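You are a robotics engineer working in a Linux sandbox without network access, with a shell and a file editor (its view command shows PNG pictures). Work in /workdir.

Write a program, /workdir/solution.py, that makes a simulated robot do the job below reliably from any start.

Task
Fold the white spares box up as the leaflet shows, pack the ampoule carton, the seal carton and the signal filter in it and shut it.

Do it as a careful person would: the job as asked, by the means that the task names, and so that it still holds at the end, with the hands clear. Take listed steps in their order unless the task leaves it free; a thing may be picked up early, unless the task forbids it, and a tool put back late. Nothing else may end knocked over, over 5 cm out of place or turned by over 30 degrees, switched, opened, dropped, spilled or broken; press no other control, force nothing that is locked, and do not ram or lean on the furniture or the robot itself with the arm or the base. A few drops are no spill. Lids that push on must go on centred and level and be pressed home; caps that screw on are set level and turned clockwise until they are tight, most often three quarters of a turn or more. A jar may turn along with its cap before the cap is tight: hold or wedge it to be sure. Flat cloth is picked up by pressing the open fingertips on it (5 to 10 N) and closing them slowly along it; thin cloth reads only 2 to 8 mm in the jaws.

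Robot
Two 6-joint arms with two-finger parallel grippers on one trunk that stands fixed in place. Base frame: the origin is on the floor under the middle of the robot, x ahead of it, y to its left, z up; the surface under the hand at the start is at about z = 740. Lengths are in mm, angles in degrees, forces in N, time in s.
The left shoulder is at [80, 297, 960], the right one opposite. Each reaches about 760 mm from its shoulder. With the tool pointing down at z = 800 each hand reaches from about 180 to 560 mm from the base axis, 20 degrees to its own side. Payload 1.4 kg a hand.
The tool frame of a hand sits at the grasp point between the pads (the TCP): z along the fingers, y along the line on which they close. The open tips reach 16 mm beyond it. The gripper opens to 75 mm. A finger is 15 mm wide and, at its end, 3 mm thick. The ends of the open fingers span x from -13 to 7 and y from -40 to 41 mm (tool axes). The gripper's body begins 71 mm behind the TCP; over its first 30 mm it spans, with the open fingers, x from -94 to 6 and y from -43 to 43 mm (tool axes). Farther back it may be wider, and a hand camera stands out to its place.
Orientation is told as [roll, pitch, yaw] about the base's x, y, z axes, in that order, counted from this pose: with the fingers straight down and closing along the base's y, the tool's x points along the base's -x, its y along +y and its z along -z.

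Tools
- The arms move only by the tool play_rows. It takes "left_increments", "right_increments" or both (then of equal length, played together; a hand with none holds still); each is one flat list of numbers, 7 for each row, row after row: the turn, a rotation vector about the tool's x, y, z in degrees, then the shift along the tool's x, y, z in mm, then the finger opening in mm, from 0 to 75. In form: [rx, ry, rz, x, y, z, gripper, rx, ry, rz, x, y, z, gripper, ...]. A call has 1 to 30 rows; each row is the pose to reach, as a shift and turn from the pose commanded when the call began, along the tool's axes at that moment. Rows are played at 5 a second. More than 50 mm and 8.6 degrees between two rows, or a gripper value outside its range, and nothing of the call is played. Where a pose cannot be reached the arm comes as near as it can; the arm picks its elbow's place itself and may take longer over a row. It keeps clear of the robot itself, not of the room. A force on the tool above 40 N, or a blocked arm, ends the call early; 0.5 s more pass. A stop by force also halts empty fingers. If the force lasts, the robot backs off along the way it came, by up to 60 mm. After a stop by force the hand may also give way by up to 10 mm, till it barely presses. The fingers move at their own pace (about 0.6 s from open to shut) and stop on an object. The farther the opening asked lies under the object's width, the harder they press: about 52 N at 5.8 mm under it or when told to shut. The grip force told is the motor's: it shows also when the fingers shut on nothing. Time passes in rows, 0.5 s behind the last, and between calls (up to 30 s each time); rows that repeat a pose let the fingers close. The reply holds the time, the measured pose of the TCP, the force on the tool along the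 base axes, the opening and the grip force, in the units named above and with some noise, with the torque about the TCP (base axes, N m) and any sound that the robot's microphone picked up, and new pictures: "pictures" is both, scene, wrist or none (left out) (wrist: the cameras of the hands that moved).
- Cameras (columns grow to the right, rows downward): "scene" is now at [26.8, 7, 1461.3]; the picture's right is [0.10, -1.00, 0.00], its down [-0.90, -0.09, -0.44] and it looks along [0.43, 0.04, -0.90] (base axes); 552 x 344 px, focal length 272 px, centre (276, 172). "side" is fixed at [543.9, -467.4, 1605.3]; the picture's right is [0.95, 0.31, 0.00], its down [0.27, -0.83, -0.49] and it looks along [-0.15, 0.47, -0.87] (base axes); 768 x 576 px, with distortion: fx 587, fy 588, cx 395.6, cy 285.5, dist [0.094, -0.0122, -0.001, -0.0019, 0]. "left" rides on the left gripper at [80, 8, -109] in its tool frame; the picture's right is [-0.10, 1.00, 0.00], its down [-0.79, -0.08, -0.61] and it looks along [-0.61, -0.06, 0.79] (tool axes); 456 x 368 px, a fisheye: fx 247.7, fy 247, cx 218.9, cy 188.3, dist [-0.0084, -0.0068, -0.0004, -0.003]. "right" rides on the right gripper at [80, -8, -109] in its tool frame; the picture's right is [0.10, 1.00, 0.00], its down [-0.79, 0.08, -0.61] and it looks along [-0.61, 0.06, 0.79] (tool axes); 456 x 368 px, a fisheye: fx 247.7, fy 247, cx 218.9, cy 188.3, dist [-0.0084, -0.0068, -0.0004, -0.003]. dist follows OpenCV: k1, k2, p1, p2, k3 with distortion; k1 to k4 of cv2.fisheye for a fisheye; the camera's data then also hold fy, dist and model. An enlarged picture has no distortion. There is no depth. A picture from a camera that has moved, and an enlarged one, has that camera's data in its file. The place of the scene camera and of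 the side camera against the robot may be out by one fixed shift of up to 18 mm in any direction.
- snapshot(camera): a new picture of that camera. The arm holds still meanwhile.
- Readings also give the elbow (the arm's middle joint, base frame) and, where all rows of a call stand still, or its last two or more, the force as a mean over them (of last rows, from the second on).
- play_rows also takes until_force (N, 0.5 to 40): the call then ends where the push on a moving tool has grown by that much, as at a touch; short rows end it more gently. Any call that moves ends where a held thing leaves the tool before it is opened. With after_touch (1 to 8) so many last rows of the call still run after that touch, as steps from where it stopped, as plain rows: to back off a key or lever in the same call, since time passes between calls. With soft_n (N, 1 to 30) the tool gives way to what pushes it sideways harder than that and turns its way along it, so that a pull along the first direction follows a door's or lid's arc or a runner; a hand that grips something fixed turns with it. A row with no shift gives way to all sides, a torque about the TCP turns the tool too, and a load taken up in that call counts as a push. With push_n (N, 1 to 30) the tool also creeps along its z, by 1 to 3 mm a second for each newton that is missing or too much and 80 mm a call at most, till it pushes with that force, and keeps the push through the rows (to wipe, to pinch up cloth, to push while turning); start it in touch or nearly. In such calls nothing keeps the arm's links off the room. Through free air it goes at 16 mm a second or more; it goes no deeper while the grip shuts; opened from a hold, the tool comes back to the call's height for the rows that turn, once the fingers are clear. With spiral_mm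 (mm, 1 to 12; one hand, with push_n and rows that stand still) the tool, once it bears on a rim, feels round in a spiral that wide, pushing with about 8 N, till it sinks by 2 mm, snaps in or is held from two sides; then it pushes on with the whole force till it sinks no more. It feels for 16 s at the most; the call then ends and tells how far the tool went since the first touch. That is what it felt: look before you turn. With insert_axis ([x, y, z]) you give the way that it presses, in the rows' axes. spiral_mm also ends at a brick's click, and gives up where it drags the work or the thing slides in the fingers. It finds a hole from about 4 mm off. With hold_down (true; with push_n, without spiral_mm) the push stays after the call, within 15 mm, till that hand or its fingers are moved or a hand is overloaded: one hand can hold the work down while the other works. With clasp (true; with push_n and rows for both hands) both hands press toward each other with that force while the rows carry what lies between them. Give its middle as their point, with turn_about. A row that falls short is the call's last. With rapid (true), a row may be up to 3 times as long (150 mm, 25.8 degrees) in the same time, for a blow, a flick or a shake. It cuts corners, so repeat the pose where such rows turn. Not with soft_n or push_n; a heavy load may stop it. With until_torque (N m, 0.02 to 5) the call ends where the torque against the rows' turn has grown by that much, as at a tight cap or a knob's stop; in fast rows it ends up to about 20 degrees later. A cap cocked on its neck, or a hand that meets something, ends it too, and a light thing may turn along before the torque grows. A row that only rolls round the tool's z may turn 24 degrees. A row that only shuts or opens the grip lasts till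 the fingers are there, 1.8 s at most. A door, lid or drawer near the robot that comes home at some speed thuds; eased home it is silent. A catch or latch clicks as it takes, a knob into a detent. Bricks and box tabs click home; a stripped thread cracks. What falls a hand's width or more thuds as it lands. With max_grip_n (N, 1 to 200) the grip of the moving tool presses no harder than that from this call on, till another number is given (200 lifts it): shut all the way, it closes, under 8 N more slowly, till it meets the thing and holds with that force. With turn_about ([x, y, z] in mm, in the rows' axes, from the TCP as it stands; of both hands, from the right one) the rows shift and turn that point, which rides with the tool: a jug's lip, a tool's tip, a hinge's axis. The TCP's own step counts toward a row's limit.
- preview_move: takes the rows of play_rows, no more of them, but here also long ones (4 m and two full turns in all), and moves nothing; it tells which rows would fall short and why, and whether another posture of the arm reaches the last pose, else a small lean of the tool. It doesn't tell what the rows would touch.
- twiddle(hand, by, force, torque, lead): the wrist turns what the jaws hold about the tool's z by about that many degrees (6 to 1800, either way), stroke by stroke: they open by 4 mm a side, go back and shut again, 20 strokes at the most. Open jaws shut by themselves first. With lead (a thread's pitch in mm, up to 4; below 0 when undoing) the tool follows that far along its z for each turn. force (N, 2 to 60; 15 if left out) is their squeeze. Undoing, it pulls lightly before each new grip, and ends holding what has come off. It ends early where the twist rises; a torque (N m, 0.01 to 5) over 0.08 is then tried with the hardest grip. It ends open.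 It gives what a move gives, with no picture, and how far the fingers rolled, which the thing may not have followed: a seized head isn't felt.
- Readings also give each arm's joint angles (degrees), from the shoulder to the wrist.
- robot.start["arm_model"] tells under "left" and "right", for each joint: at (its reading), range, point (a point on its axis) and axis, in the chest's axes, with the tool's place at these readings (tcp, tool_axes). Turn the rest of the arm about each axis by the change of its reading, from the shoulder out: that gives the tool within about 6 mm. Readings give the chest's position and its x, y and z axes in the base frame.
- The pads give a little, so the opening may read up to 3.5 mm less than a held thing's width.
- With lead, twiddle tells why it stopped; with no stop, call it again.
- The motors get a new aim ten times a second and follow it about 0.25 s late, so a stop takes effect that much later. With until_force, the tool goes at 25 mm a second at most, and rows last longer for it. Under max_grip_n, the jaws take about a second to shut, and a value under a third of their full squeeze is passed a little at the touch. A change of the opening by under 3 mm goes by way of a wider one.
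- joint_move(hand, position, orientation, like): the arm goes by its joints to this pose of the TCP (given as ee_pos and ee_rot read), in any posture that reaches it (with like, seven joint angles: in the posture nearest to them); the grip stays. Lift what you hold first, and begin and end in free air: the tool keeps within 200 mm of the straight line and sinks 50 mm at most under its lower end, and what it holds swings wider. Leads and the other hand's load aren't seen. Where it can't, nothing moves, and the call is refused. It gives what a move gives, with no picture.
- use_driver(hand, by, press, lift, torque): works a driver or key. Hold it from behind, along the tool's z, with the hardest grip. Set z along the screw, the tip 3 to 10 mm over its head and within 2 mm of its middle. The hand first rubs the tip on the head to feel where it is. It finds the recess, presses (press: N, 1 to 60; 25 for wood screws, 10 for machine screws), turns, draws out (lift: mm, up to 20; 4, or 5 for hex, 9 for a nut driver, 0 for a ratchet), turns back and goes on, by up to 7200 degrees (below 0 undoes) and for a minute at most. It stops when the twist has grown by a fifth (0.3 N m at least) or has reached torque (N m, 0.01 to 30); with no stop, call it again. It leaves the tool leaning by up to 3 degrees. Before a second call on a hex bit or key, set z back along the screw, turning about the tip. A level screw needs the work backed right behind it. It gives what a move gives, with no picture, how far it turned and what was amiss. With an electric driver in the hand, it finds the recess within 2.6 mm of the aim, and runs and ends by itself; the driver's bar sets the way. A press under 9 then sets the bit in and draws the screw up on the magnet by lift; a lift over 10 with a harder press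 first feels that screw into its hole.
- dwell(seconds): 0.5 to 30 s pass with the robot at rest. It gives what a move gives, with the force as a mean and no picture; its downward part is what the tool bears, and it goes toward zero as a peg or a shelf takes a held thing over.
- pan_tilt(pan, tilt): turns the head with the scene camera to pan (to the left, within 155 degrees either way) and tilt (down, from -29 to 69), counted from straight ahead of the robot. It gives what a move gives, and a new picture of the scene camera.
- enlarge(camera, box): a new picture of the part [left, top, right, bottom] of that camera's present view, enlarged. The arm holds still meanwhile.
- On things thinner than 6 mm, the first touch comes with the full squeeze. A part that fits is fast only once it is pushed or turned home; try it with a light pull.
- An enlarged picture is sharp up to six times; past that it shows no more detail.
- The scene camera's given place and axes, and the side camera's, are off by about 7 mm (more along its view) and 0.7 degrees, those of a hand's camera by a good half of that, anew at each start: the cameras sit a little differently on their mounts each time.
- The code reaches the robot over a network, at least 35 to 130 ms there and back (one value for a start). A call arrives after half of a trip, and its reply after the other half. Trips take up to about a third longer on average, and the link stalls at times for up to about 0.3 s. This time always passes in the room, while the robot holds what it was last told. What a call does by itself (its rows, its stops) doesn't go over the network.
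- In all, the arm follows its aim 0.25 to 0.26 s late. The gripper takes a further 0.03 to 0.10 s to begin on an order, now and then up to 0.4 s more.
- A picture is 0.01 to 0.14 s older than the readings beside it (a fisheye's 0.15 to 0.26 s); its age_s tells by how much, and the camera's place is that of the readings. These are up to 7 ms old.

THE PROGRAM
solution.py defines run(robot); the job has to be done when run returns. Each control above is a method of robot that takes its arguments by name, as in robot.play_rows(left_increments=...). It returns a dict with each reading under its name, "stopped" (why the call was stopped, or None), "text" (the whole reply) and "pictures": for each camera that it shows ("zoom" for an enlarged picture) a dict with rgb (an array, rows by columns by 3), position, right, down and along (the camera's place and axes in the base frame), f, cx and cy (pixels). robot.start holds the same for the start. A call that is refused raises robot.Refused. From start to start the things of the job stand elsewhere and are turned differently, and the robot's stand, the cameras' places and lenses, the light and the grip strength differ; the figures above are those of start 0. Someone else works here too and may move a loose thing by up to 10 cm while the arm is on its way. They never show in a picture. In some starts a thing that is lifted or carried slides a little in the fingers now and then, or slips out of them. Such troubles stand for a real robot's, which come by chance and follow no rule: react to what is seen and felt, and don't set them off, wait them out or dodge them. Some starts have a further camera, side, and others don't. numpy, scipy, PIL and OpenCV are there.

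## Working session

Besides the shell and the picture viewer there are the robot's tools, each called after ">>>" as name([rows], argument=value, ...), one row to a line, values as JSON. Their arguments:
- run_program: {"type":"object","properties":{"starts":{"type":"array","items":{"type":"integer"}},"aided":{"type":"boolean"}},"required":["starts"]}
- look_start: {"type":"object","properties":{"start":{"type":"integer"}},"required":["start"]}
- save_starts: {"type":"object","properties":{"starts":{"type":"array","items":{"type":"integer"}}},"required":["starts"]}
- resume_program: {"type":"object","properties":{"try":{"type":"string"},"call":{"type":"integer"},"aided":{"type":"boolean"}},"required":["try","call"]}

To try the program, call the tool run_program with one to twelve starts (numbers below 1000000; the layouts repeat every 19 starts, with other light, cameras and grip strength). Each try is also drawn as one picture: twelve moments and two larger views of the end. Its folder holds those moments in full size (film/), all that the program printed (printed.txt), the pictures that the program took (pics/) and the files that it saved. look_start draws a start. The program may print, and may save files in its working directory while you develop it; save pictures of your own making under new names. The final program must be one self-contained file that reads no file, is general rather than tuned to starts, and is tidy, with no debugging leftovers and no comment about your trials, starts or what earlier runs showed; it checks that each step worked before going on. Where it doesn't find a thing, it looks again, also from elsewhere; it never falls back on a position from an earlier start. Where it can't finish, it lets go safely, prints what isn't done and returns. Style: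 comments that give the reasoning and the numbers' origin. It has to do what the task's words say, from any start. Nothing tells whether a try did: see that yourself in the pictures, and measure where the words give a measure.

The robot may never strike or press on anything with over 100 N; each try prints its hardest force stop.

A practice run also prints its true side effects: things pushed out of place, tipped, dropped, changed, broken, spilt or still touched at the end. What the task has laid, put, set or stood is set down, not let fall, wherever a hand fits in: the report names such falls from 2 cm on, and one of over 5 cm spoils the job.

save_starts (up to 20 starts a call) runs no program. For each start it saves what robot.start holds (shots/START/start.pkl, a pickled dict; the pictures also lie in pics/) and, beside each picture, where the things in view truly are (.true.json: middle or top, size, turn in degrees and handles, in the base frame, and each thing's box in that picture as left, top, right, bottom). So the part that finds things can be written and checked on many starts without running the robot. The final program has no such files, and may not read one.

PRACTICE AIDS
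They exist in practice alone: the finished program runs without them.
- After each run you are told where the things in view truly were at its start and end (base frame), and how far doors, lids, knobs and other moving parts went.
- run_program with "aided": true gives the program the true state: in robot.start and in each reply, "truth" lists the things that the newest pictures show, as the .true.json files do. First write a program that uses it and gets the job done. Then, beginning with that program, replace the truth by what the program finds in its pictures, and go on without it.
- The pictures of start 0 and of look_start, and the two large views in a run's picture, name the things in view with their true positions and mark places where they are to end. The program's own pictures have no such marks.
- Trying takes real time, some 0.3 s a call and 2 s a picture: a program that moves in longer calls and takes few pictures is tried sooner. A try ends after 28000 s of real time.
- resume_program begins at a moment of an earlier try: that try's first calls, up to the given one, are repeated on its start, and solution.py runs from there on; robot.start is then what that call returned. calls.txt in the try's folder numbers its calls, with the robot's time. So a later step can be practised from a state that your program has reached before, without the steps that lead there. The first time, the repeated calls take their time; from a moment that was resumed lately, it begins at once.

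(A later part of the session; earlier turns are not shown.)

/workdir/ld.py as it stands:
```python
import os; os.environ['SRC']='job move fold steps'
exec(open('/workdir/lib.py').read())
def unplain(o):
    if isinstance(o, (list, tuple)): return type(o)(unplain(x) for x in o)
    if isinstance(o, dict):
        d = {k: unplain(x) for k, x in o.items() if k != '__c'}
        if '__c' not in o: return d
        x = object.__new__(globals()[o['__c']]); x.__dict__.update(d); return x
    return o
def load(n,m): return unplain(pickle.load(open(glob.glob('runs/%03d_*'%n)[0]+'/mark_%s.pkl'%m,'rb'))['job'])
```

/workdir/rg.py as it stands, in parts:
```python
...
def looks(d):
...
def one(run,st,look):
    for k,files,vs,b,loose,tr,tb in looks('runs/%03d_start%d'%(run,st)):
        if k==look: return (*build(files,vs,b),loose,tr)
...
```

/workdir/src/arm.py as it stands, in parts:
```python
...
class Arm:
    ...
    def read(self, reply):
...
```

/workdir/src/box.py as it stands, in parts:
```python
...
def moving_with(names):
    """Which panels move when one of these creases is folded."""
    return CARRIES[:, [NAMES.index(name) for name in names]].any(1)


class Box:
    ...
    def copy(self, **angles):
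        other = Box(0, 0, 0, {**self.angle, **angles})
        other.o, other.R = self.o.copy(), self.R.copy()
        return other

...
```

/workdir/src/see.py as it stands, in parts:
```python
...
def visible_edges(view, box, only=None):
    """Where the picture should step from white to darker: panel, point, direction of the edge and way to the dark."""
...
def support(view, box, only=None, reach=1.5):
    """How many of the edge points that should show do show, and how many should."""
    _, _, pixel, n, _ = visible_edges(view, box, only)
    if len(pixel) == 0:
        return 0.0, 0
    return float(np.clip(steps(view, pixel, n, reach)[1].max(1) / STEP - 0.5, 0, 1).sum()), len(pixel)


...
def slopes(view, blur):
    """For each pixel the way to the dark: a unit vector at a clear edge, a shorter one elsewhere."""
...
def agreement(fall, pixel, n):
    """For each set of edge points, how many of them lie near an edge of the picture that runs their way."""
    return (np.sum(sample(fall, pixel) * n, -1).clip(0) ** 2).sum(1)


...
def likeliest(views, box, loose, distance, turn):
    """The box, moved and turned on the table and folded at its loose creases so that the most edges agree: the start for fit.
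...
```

View /workdir/pics/a.png

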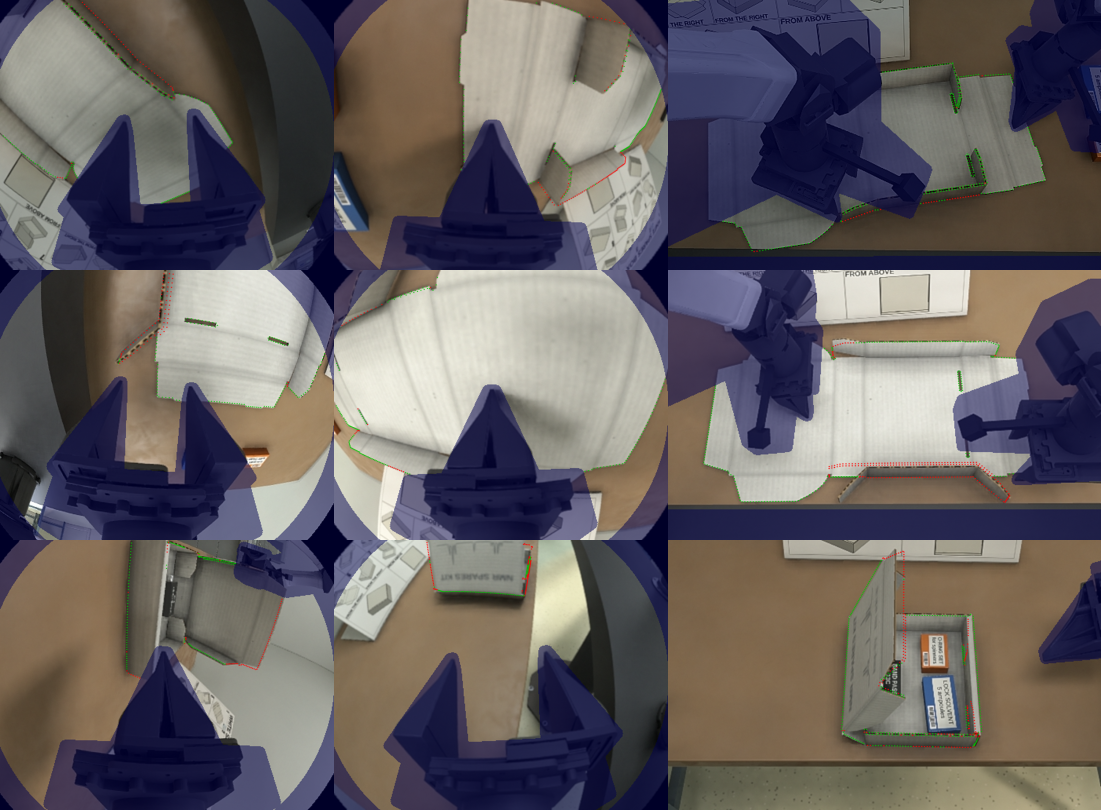

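```bash
cd /workdir; cat > t.py <<'E'
__name__='x'; exec(open('rg.py').read())
def tab(views,box,cands):
    for c in cands:
        b=box.copy(**c); out=[]
        for v in views:
            _,P,px,n,_=visible_edges(v,b,moving_with(['back'])); f=slopes(v,max(1,v.f[0]/np.linalg.norm(v.p-b.o)))
            out.append('%d/%d/%d'%(agreement(f,px[None],n)[0] if len(P) else 0,support(v,b,moving_with(['back']),2.5)[0],len(P)))
        print(c,*out)
views,box,loose,tr=one(57,28,74); b=likeliest(views,box,loose,32,6); print(b.o-box.o,b.yaw-box.yaw,b.angle['back'],b.angle['lid'])
tab(views,box,[dict(back=53,lid=58),dict(back=52,lid=59),dict(back=55,lid=56),dict(back=91,lid=95),dict(back=88,lid=94)])
for st,k in ((16,72),(13,None)):
    if k is None: k=max(x[0] for x in looks('runs/057_start%d'%st))
    views,box,loose,tr=one(57,st,k); tab(views,box,[dict(back=88,lid=94),dict(back=88,lid=90),dict(back=88,lid=86),dict(back=85,lid=80)])
E
python3 t.py; sed -n '/MARK raise_sides/,/MARK turn_ears/p' runs/057_start2/log.txt | grep -A1 "  fold\|  > \|^crease" | grep -v "^--\| land\|resync" | sed -E 's/ [0-9]+\/[0-9]+//g; s/; the comm.*//; s/\[[^]]*\] y[-0-9.]+//; s/ +/ /g' | cut -c1-135 | sed -n 8,30p
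```

```text
[ 5.    0.   -0.95] 1.1102230246251565e-16 91.0 95.0
{'back': 53, 'lid': 58} 1/48/171 62/72/103 59/130/172
{'back': 52, 'lid': 59} 0/47/169 61/72/103 34/127/171
{'back': 55, 'lid': 56} 2/47/172 62/72/102 93/127/172
{'back': 91, 'lid': 95} 1/19/53 45/50/70 1/10/16
{'back': 88, 'lid': 94} 1/19/58 46/51/69 0/12/20
{'back': 88, 'lid': 94} 49/53/55 0/30/73 6/17/20
{'back': 88, 'lid': 90} 50/71/80 0/92/136 6/21/30
{'back': 88, 'lid': 86} 54/68/89 6/89/153 6/22/49
{'back': 85, 'lid': 80} 4/9/18 1/34/116 3/26/109
{'back': 88, 'lid': 94} 26/54/55 0/55/74 3/16/20
{'back': 88, 'lid': 90} 29/71/81 33/121/143 3/25/36
{'back': 88, 'lid': 86} 32/70/90 4/70/156 3/16/51
{'back': 85, 'lid': 80} 6/15/18 1/56/112 0/6/110
 look10 s+=89 TRUE | 372 -125 742 y15 t0
 > play_rows right hand out of reach, approached as far as the arm can: row 4 (row 4: the arm would meet the robot's body; short by 10.
trouble
crease side- right -55 1 room 2
 look13 s-=7 s+=88 TRUE s-=7 be+=-13 | 358 -132 742 y12 t0
 > play_rows right hand out of reach, approached as far as the arm can: row 3 (row 3: the arm would meet the robot's body; short by 6.0
trouble
crease side- right -55 1 room 0
 look15 s-=7 s+=89 TRUE s-=7 be+=-13 | 356 -133 742 y12 t0
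 > play_rows right hand out of reach, approached as far as the arm can: row 3 (row 3: the arm would meet the robot's body; short by 13.
trouble
crease side- right -35 1 room 14
 look19 s-=7 s+=89 TRUE s-=7 | 372 -128 742 y14 t0
 > play_rows right hand out of reach, approached as far as the arm can: row 4 (row 4: the arm would meet the robot's body; short by 18.
trouble
crease side- right -35 1 room 15
 look23 s-=7 s+=89 TRUE s-=7 | 373 -129 742 y14 t0
 > play_rows right hand out of reach, approached as far as the arm can: row 4 (row 4: the arm would meet the robot's body; short by 16.
trouble
crease side- right -35 1 room 16
 look27 s-=7 s+=89 TRUE s-=7 | 374 -129 742 y15 t0
 > play_rows right hand out of reach, approached as far as the arm can: row 4 (row 4: the arm would meet the robot's body; short by 15.
trouble
```

```bash
cd /workdir && ls && wc -l src/*.py
```

```text
e1.py
ed.py
exp.py
exp_ear.py
exp_pinch.py
geo.py
l2
l3
l4
ld.py
lg
lg2
lib.py
mk
mont.py
old
pics
rect.py
rg.py
runs
sheet.py
shots
sm
solution.py
src
start0
summ.py
sv.py
sv2.py
t.py
t2.py
t3.py
t_a.py
t_b.py
t_pv.py
t_ramp.py
t_sv.py
t_wig.py
   328 src/arm.py
   140 src/box.py
    92 src/dev.py
   183 src/find.py
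   189 src/fold.py
   188 src/job.py
    60 src/kin.py
   258 src/move.py
   252 src/see.py
   358 src/steps.py
  2048 total
```

```bash
cd /workdir && cat src/see.py src/box.py
```

```text
# ---------------------------------------------------------------- cameras and the fit of the box to a picture
class View:
    """A picture with its camera. The pose may be replaced by a better one."""

    def __init__(self, picture, doubt=(0, 0)):
        self.doubt = doubt                                                # how far the pose may be out: mm, degrees
        self.rgb = np.asarray(picture['rgb'])
        self.p = np.array(picture['position'], float)
        self.R = Rot.from_matrix(np.column_stack([picture[k] for k in ('right', 'down', 'along')])).as_matrix()
        self.f = np.array([picture['f'], picture.get('fy', picture['f'])], float)
        self.c = np.array([picture['cx'], picture['cy']]) - 0.5          # to indices of pixel centres
        self.fisheye = picture['dist'] if picture.get('model') == 'fisheye' else None
        # White card against brown table and brown flutes shows best in blue; the logarithm takes the light's level out.
        blue = self.rgb[..., 2].astype(np.float32)
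        self.level = np.log(blue + 0.1 * np.percentile(blue, 90) + 1).astype(np.float32)
        self.hidden = np.zeros(blue.shape, np.uint8)
        if self.fisheye is not None:                                      # the lens is black beyond 56 degrees
            rows, columns = np.indices(blue.shape)
            self.hidden[np.hypot(columns - self.c[0], rows - self.c[1]) > 0.96 * self.f[0]] = 1

    def project(self, P):
        d = (P - self.p) @ self.R
        if self.fisheye is None:
            return self.c + self.f * d[..., :2] / np.maximum(d[..., 2:], 1e-3)
        r = np.linalg.norm(d[..., :2], axis=-1, keepdims=True) + 1e-9
        t = np.minimum(np.arctan2(r, d[..., 2:]), 1.3)
        return self.c + self.f * d[..., :2] / r * t * (1 + sum(k * t ** (2 * i + 2) for i, k in enumerate(self.fisheye)))

    def ray(self, pixel):
        xy = (np.asarray(pixel, float) - self.c) / self.f
        if self.fisheye is not None:
            r = t = np.linalg.norm(xy, axis=-1, keepdims=True) + 1e-9
            for _ in range(6):
                t = r / (1 + sum(k * t ** (2 * i + 2) for i, k in enumerate(self.fisheye)))
            xy = xy / r * np.tan(np.minimum(t, 1.4))
        d = np.concatenate([xy, np.ones_like(xy[..., :1])], -1) @ self.R.T
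        return d / np.linalg.norm(d, axis=-1, keepdims=True)

    def on_level(self, pixel, z):
        d = self.ray(pixel)
        return self.p + d * (z - self.p[2]) / np.minimum(d[..., 2:], -1e-3)

    def shows(self, pixel, margin=3):
        h, w = self.hidden.shape
        x, y = np.round(pixel).astype(int).T
        within = (x >= margin) & (x < w - margin) & (y >= margin) & (y < h - margin)
        return within & (self.hidden[y.clip(0, h - 1), x.clip(0, w - 1)] == 0)

    def hide(self, points, margin=0):
        """Mark what the convex hull of these points covers."""
        points = points[(points - self.p) @ self.R[:, 2] > 5]
        if len(points) > 2:
            hull = cv2.convexHull(self.project(points).clip(-3000, 3000).astype(np.int32))
            cv2.fillConvexPoly(self.hidden, hull, 1)
            cv2.polylines(self.hidden, [hull], True, 1, 2 * margin + 1)


def sample(image, pixel):
    pixel = np.asarray(pixel, np.float32)
    flat = pixel.reshape(pixel.shape[0], -1, 2)
    return cv2.remap(image, flat[..., 0], flat[..., 1], cv2.INTER_LINEAR,
                     borderMode=cv2.BORDER_REPLICATE).reshape(pixel.shape[:-1] + image.shape[2:])


def first_panel(frames, eye, P):
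    """How far along each line from the eye through P the first panel lies (1 is at P; inf if there is none)."""
    nearest = np.full(len(P), np.inf)
    for R, t, (parent, _, _, outline) in zip(frames[0], frames[1], PANELS.values()):
        e, d = (eye - t) @ R, (P - eye) @ R
        with np.errstate(divide='ignore', invalid='ignore'):
            for w in (-CARD / 2, CARD / 2):
                s = (w - e[2]) / d[:, 2]
                uv = e[:2] + s[:, None] * d[:, :2]
                hit = (s > 0) & (s < nearest) & (uv >= np.min(outline, 0)).all(1) & (uv <= np.max(outline, 0)).all(1)
                if hit.any():
                    hit[hit] = inside(outline, uv[hit])
                    for slot in SLOTS if parent is None else []:
                        hit[hit] = ~inside(slot, uv[hit])
                    nearest[hit] = s[hit]
    return nearest


def visible_edges(view, box, only=None):
    """Where the picture should step from white to darker: panel, point, direction of the edge and way to the dark."""
    frames = box.frames()
    pick = np.ones(len(EDGE_PANEL), bool) if only is None else only[EDGE_PANEL]
    panel, beyond = EDGE_PANEL[pick], EDGE_BEYOND[pick]
    R = frames[0][panel]
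    P = np.einsum('nij,nj->ni', R, EDGE_POINT[pick]) + frames[1][panel]
    out, normal = np.einsum('nij,nj->ni', R, EDGE_OUT[pick]), R[:, :, 2]
    along = np.cross(normal, out)
    to_eye = view.p - P
    distance = np.linalg.norm(to_eye, axis=1)
    across = np.cross(along, to_eye)
    across /= np.linalg.norm(across, axis=1, keepdims=True)
    across *= np.sign(np.sum(across * out, 1) + 1e-9)[:, None]
    face = normal * np.sign(np.sum(normal * to_eye, 1))[:, None] * CARD / 2
    cut = beyond < 0
    # The brown cut face counts once it is most of a pixel wide.
    flutes = cut & (np.sum(out * to_eye, 1) / distance * CARD * view.f[0] / distance > 0.8)
    # A crease is an outline where both its panels lie to one side of the line of sight.
    into_parent = np.einsum('nij,nj->ni', frames[0][beyond], EDGE_OUT[pick])
    rim = ~cut & (np.sum(into_parent * across, 1) < -0.1)
    near = np.where(cut[:, None], P + face, P + across * CARD / 2)
    seen = first_panel(frames, view.p, near + 0.3 * across) > 1 - 4 / distance
    clear = np.isinf(first_panel(frames, view.p, near + 1.2 * across))
    use = seen & (flutes | (clear & (cut | rim)))
    # The far border of a cut face shows too where white card lies behind it.
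    far = P - face
    behind = first_panel(frames, view.p, far + 1.2 * across)
    use_far = seen & flutes & (behind > 1) & np.isfinite(behind)
    panel, P = np.r_[panel[use], panel[use_far]], np.r_[near[use], far[use_far]]
    along, dark = np.r_[along[use], along[use_far]], np.r_[across[use], -across[use_far]]
    pixel = view.project(P)
    tangent = view.project(P + 0.1 * along) - pixel
    n = np.column_stack([-tangent[:, 1], tangent[:, 0]]) / (np.linalg.norm(tangent, axis=1, keepdims=True) + 1e-12)
    n *= np.sign(np.sum((view.project(P + 0.1 * dark) - pixel) * n, 1))[:, None]
    ok = view.shows(pixel) & ((P - view.p) @ view.R[:, 2] > 20)
    return panel[ok], P[ok], pixel[ok], n[ok], frames


def steps(view, pixel, n, reach):
    """The fall in brightness along each normal, every half pixel from -reach to reach, averaged over 5 pixels of edge."""
    s = np.arange(-reach - 1, reach + 1.1, 0.5)
    line = pixel[:, None] + s[:, None] * n[:, None]
    tangent = np.column_stack([-n[:, 1], n[:, 0]])[:, None]
    level = sum(sample(view.level, line + k * tangent) for k in (-2, 0, 2)) / 3
    return s[2:-2], level[:, :-4] - level[:, 4:]


STEP = 0.13      # least fall of the log brightness, over 2 pixels, that counts as an edge; grain gives about 0.03


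def support(view, box, only=None, reach=1.5):
    """How many of the edge points that should show do show, and how many should."""
    _, _, pixel, n, _ = visible_edges(view, box, only)
    if len(pixel) == 0:
        return 0.0, 0
    return float(np.clip(steps(view, pixel, n, reach)[1].max(1) / STEP - 0.5, 0, 1).sum()), len(pixel)


def edge_rows(view, box, reach):
    """For each edge point found: how far (pixels) the picture's edge lies from it, and how that changes with the
    camera's pose, the box's pose and the creases."""
    panel, P, pixel, n, frames = visible_edges(view, box)
    if len(P) == 0:
        return np.zeros(0), np.zeros((0, 6)), np.zeros((0, 6 + len(NAMES)))
    s, fall = steps(view, pixel, n, reach)
    peak = (fall[:, 1:-1] >= fall[:, :-2]) & (fall[:, 1:-1] > fall[:, 2:]) & (fall[:, 1:-1] > STEP)
    k = np.argmax(peak * np.minimum(fall[:, 1:-1], 0.5) * np.exp(-0.5 * (s[1:-1] / reach) ** 2), 1) + 1
    a, b, c = (fall[np.arange(len(k)), k + j] for j in (-1, 0, 1))
    offset = np.where(peak.any(1), s[k] + 0.25 * (a - c) / np.minimum(a - 2 * b + c, -1e-6), 0)
    found = peak.any(1) & view.shows(pixel + offset[:, None] * n)
    slope = np.column_stack([np.sum((view.project(P + 0.1 * e) - pixel) * n, 1) / 0.1 for e in np.eye(3)])
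    folding = np.einsum('nji,ji->nj', np.cross(P[:, None] - frames[2], slope[:, None]), frames[3]) * CARRIES[panel]
    return (offset[found], -np.c_[slope, np.radians(np.cross(P - view.p, slope))][found],
            np.c_[slope, np.radians(np.cross(P - box.o, slope)), np.radians(folding)][found])


def fit(views, box, place=(0, 0), tilt=(0, 0), folds={}, reaches=(6, 4, 3, 2, 2)):
    """Move the cameras, the box and its creases till the model's edges lie on the pictures'.

    The arguments tell how far each may be out (mm, degrees); 0 holds it. Views and box are changed in place.
    Returns the information matrix of the first camera's pose, and the standard error of each crease.
    """
    sigma = np.r_[np.repeat([view.doubt for view in views], 3), place[0], place[0], tilt[0], tilt[1], tilt[1], place[1],
                  [folds.get(name, 0) for name in NAMES]]
    free = sigma > 0
    prior = np.diag(sigma[free] ** -2.0)
    moved = np.zeros(len(sigma))
    for reach in reaches:
        offset, of_camera, of_box = zip(*(edge_rows(view, box, reach) for view in views))
        offset, J = np.concatenate(offset), np.c_[block_diag(*of_camera), np.concatenate(of_box)]
        step = np.zeros(len(sigma))
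        for scale in (reach, reach / 2, max(reach / 4, 0.5), max(reach / 6, 0.5)):
            # Neighbouring points share their errors, so each counts as one good to only a pixel and a half.
            weight = 1 / (1 + ((offset - J @ step) / scale) ** 2) ** 2 / 1.5 ** 2
            H = J.T @ (J * weight[:, None])
            step[free] = np.linalg.solve(H[np.ix_(free, free)] + prior, (J.T @ (weight * offset))[free] - prior @ moved[free])
        moved += step
        *cameras, whole, turns = np.split(step, 6 * np.arange(1, len(views) + 2))
        for view, change in zip(views, cameras):
            view.p, view.R = view.p + change[:3], rv(change[3:]) @ view.R
        box.o, box.R = box.o + whole[:3], rv(whole[3:]) @ box.R
        for name, turn in zip(NAMES, turns):
            box.angle[name] += turn
    error = np.zeros(len(sigma))
    error[free] = np.sqrt(np.diag(np.linalg.inv(H[np.ix_(free, free)] + prior)))
    return H[:6, :6], dict(zip(NAMES, error[-len(NAMES):]))


def slopes(view, blur):
    """For each pixel the way to the dark: a unit vector at a clear edge, a shorter one elsewhere."""
    smooth = cv2.GaussianBlur(view.level, (0, 0), blur)
    fall = -np.dstack([cv2.Sobel(smooth, cv2.CV_32F, 1, 0), cv2.Sobel(smooth, cv2.CV_32F, 0, 1)]) / 8
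    fall *= (view.hidden == 0)[..., None] / np.maximum(np.linalg.norm(fall, axis=2, keepdims=True), 0.08 / blur)
    fall[[0, -1]] = fall[:, [0, -1]] = 0
    return fall


def agreement(fall, pixel, n):
    """For each set of edge points, how many of them lie near an edge of the picture that runs their way."""
    return (np.sum(sample(fall, pixel) * n, -1).clip(0) ** 2).sum(1)


def grid(*spans):
    """All combinations of steps from -limit to limit, for each (limit, step)."""
    return np.stack(np.meshgrid(*[step * np.arange(-round(limit / step), round(limit / step) + 1) for limit, step in spans]), -1).reshape(-1, len(spans))


def aim(view, box, spread):
    """Turn the camera, by up to spread degrees, to where the most edges agree: the start for fit."""
    _, P, _, n, _ = visible_edges(view, box)
    turns = view.R @ Rot.from_rotvec(grid((spread, 0.8), (spread, 0.8), (spread, 2)), degrees=True).as_matrix()
    view.R = turns[agreement(slopes(view, 2), view.project(view.p + (P[::2] - view.p) @ turns @ view.R.T), n[::2]).argmax()]


def likeliest(views, box, loose, distance, turn):
    """The box, moved and turned on the table and folded at its loose creases so that the most edges agree: the start for fit.

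    `loose` tells the range of each crease whose angle is not known.
    """
    step = max(2.5, distance / 20)
    moves = grid((distance, step), (distance, step), (turn, max(1.25, turn / 8)))
    falls = [slopes(view, max(1, 0.4 * step * view.f[0] / np.linalg.norm(view.p - box.o))) for view in views]

    def scores(trial, panels, moves):
        total, turns = np.zeros(len(moves)), Rot.from_rotvec(moves[:, 2:] * UP, degrees=True).as_matrix().transpose(0, 2, 1)
        for view, fall in zip(views, falls):
            _, P, _, n, _ = visible_edges(view, trial, panels)
            stride = 1 + len(P) * len(moves) // 1000000       # that many take half a second
            if len(P):      # an edge that should show and does not counts against the trial
                moved = box.o + (P[::stride] - box.o) @ turns + moves[:, None] * [1, 1, 0]
                total += stride * agreement(fall, view.project(moved), n[::stride]) - 0.35 * len(P)
        return total

    total = scores(box, ~moving_with(loose), moves) - 8 * np.linalg.norm(moves / [distance, distance, turn], axis=1)
    # A panel that stands can look like a flat one of a box that lies elsewhere, so each angle is tried at many places.
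    best = np.argsort(-total)[:40 if 'back' in loose else 250]
    moves, total, choices = moves[best], total[best], []
    # Back wall and lid are searched together: the wall alone shows too few edges.
    for names in [list(loose)] if 'back' in loose else [[name] for name in loose]:
        angles = [dict(zip(names, values)) for values in product(*[np.arange(loose[name][0], loose[name][1] + 1, 3.0) for name in names])]
        table = np.array([scores(box.copy(**trial), moving_with(names), moves) for trial in angles])
        total += table.max(0)
        choices.append([angles[k] for k in table.argmax(0)])
    found = box.moved(*moves[total.argmax()])
    for choice in choices:
        found.angle.update(choice[total.argmax()])
    return found


# ---------------------------------------------------------------- the box
# The blank in its own frame: u across, v from the front wall to the lid, w up from the card's middle plane.
# The outline was measured on rectified pictures of the flat blank.
TABLE, CARD = 740.0, 3.0


def both_halves(half):
    return half + [(-u, v) for u, v in half[::-1]]


def mirrored(points, su):
    return [(su * u, v) for u, v in points]


# name: (parent, a point of the crease, the way from the crease into the panel, outline)
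PANELS = {
    'base': (None, (0, 0), (0, 1), both_halves([(101.5, -81.5), (101.5, -78), (101.5, 78), (101.5, 81.5)])),
    'front': ('base', (0, -81.5), (0, -1), both_halves([(101.5, -81.5), (103, -87), (103, -129.5), (99.5, -129.5)])),
    'top': ('front', (0, -129.5), (0, -1), both_halves([(99.5, -129.5), (99.5, -136.5)])),
    'inner': ('top', (0, -136.5), (0, -1), both_halves([(99.5, -136.5), (96, -180.2), (72.5, -180.2), (71, -183.2),
                                                         (39, -183.2), (37.5, -180.2)])),
    'back': ('base', (0, 81.5), (0, 1), both_halves([(101.5, 81.5), (101.5, 129.5), (97.2, 129.5)])),
    'lid': ('back', (0, 129.5), (0, 1), both_halves([(97.2, 129.5), (97.2, 135.3), (97.2, 275.6), (97.2, 282.7), (92, 282.7)])),
    'flap': ('lid', (0, 282.7), (0, 1), both_halves([(92, 282.7), (80, 322.3)])),
}
for su, tag in ((-1, '-'), (1, '+')):
    PANELS['side' + tag] = ('base', (su * 101.5, 0), (su, 0), mirrored(
        [(101.5, -78), (104.5, -78), (148, -78), (149.5, -78), (149.5, 78), (148, 78), (104.5, 78), (101.5, 78)], su))
    PANELS['front ear' + tag] = ('side' + tag, (su * 126, -78), (0, -1), mirrored(
        [(104.5, -78), (104.5, -136.4), (137.5, -136.4), (148, -116), (148, -78)], su))
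    PANELS['back ear' + tag] = ('side' + tag, (su * 126, 78), (0, 1), mirrored(
        [(104.5, 78), (104.5, 132.7), (137.5, 132.7), (148, 113), (148, 78)], su))
    PANELS['wing' + tag] = ('lid', (su * 97.2, 205), (su, 0), mirrored(
        [(97.2, 135.3), (104.5, 136.7), (113, 142.2), (121, 150.7), (129, 162.9), (137.2, 179), (137.2, 260), (97.2, 275.6)], su))
SLOTS = [mirrored([(36.2, -76.7), (73.8, -76.7), (73.8, -71.9), (36.2, -71.9)], su) for su in (-1, 1)]
NAMES = list(PANELS)


def inside(outline, uv):
    """Which of the points lie within the outline (crossing number)."""
    a = np.array(outline, float)
    b = np.roll(a, -1, 0)
    u, v = uv[:, :1], uv[:, 1:2]
    with np.errstate(divide='ignore', invalid='ignore'):
        crossing = ((a[:, 1] > v) != (b[:, 1] > v)) & (u < a[:, 0] + (v - a[:, 1]) * (b[:, 0] - a[:, 0]) / (b[:, 1] - a[:, 1]))
    return crossing.sum(1) % 2 == 1


def edge_samples(step=4.0):
    """Points along all edges: panel, place, outward normal, and the panel beyond it (-1 at a cut edge)."""
    rows = []
    for i, (parent, _, _, outline) in enumerate(PANELS.values()):
        for loop, sign in [(outline, 1)] + [(slot, -1) for slot in SLOTS if parent is None]:
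            a = np.array(loop, float)
            b = np.roll(a, -1, 0)
            sign *= np.sign(np.sum(a[:, 0] * b[:, 1] - a[:, 1] * b[:, 0]))
            for p, q in zip(a, b):
                n = int(np.linalg.norm(q - p) / step)
                if n == 0:
                    continue
                out = sign * unit([q[1] - p[1], p[0] - q[0]])
                beyond = [j for j, other in enumerate(PANELS.values())
                          if j != i and inside(other[3], ((p + q) / 2 + 0.2 * out)[None])[0]]
                if not beyond or NAMES[beyond[0]] == parent:        # a crease is listed once, with its child panel
                    rows += [(i, *(p + (q - p) * (k + 0.5) / n), 0, *out, 0, beyond[0] if beyond else -1) for k in range(n)]
    rows = np.array(rows)
    return rows[:, 0].astype(int), rows[:, 1:4], rows[:, 4:7], rows[:, 7].astype(int)


EDGE_PANEL, EDGE_POINT, EDGE_OUT, EDGE_BEYOND = edge_samples()
# CARRIES[i, j]: panel i moves when crease j is folded.
CARRIES = np.eye(len(NAMES), dtype=bool)
for i, name in enumerate(NAMES[1:], 1):
    CARRIES[i] |= CARRIES[NAMES.index(PANELS[name][0])]


def moving_with(names):
    """Which panels move when one of these creases is folded."""
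    return CARRIES[:, [NAMES.index(name) for name in names]].any(1)


class Box:
    """Where the box is and how far each crease is folded. Called with (u, v, height), it gives that point."""

    def __init__(self, x, y, yaw, angles=None):
        self.o = np.array([x, y, TABLE], float)
        self.R = rv([0, 0, yaw])
        self.angle = dict(angles or dict.fromkeys(NAMES, 0.0))

    def __call__(self, u, v, h):
        return self.o + self.R @ np.array([u, v, h], float)

    @property
    def yaw(self):
        return np.degrees(np.arctan2(self.R[1, 0], self.R[0, 0]))

    @property
    def flip(self):
        """1 where u points away from the robot and the lid is on its left, -1 the other way round."""
        return 1 if self.R[0, 0] > 0 else -1

    def moved(self, dx, dy, turn):
        return Box(self.o[0] + dx, self.o[1] + dy, self.yaw + turn, self.angle)

    def local(self, p):
        return (p - self.o) @ self.R

    def copy(self, **angles):
        other = Box(0, 0, 0, {**self.angle, **angles})
        other.o, other.R = self.o.copy(), self.R.copy()
        return other

    def frames(self):
        """For each panel the turn and shift that take the flat blank to the room, and its crease's point and axis."""
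        out = []
        for name, (parent, at, way, _) in PANELS.items():
            at, axis = np.array([*at, 0.0]), np.array([way[1], -way[0], 0.0])
            R, t = (self.R, self(0, 0, CARD / 2)) if parent is None else out[NAMES.index(parent)][:2]
            fold = rv(axis * self.angle[name])
            out.append((R @ fold, t + R @ (at - fold @ at), t + R @ at, R @ axis))
        return [np.array(column) for column in zip(*out)]

    def footing(self):
        """The corners of the part that hands press on, and that needs the table under it."""
        return np.array([self(u, v, 0) for u in (-100, 100) for v in (-130, 200)])

    def distance(self, other):
        """How far the box would have to move to lie like another."""
        return np.linalg.norm(self.footing() - other.footing(), axis=1).max()

    def edges(self):
        """Points along all edges and creases."""
        R, t, _, _ = self.frames()
        return np.einsum('nij,nj->ni', R[EDGE_PANEL], EDGE_POINT) + t[EDGE_PANEL]

    def point(self, name, u, v, w=0.0):
        R, t, _, _ = self.frames()
        return R[NAMES.index(name)] @ [u, v, w] + t[NAMES.index(name)]
```

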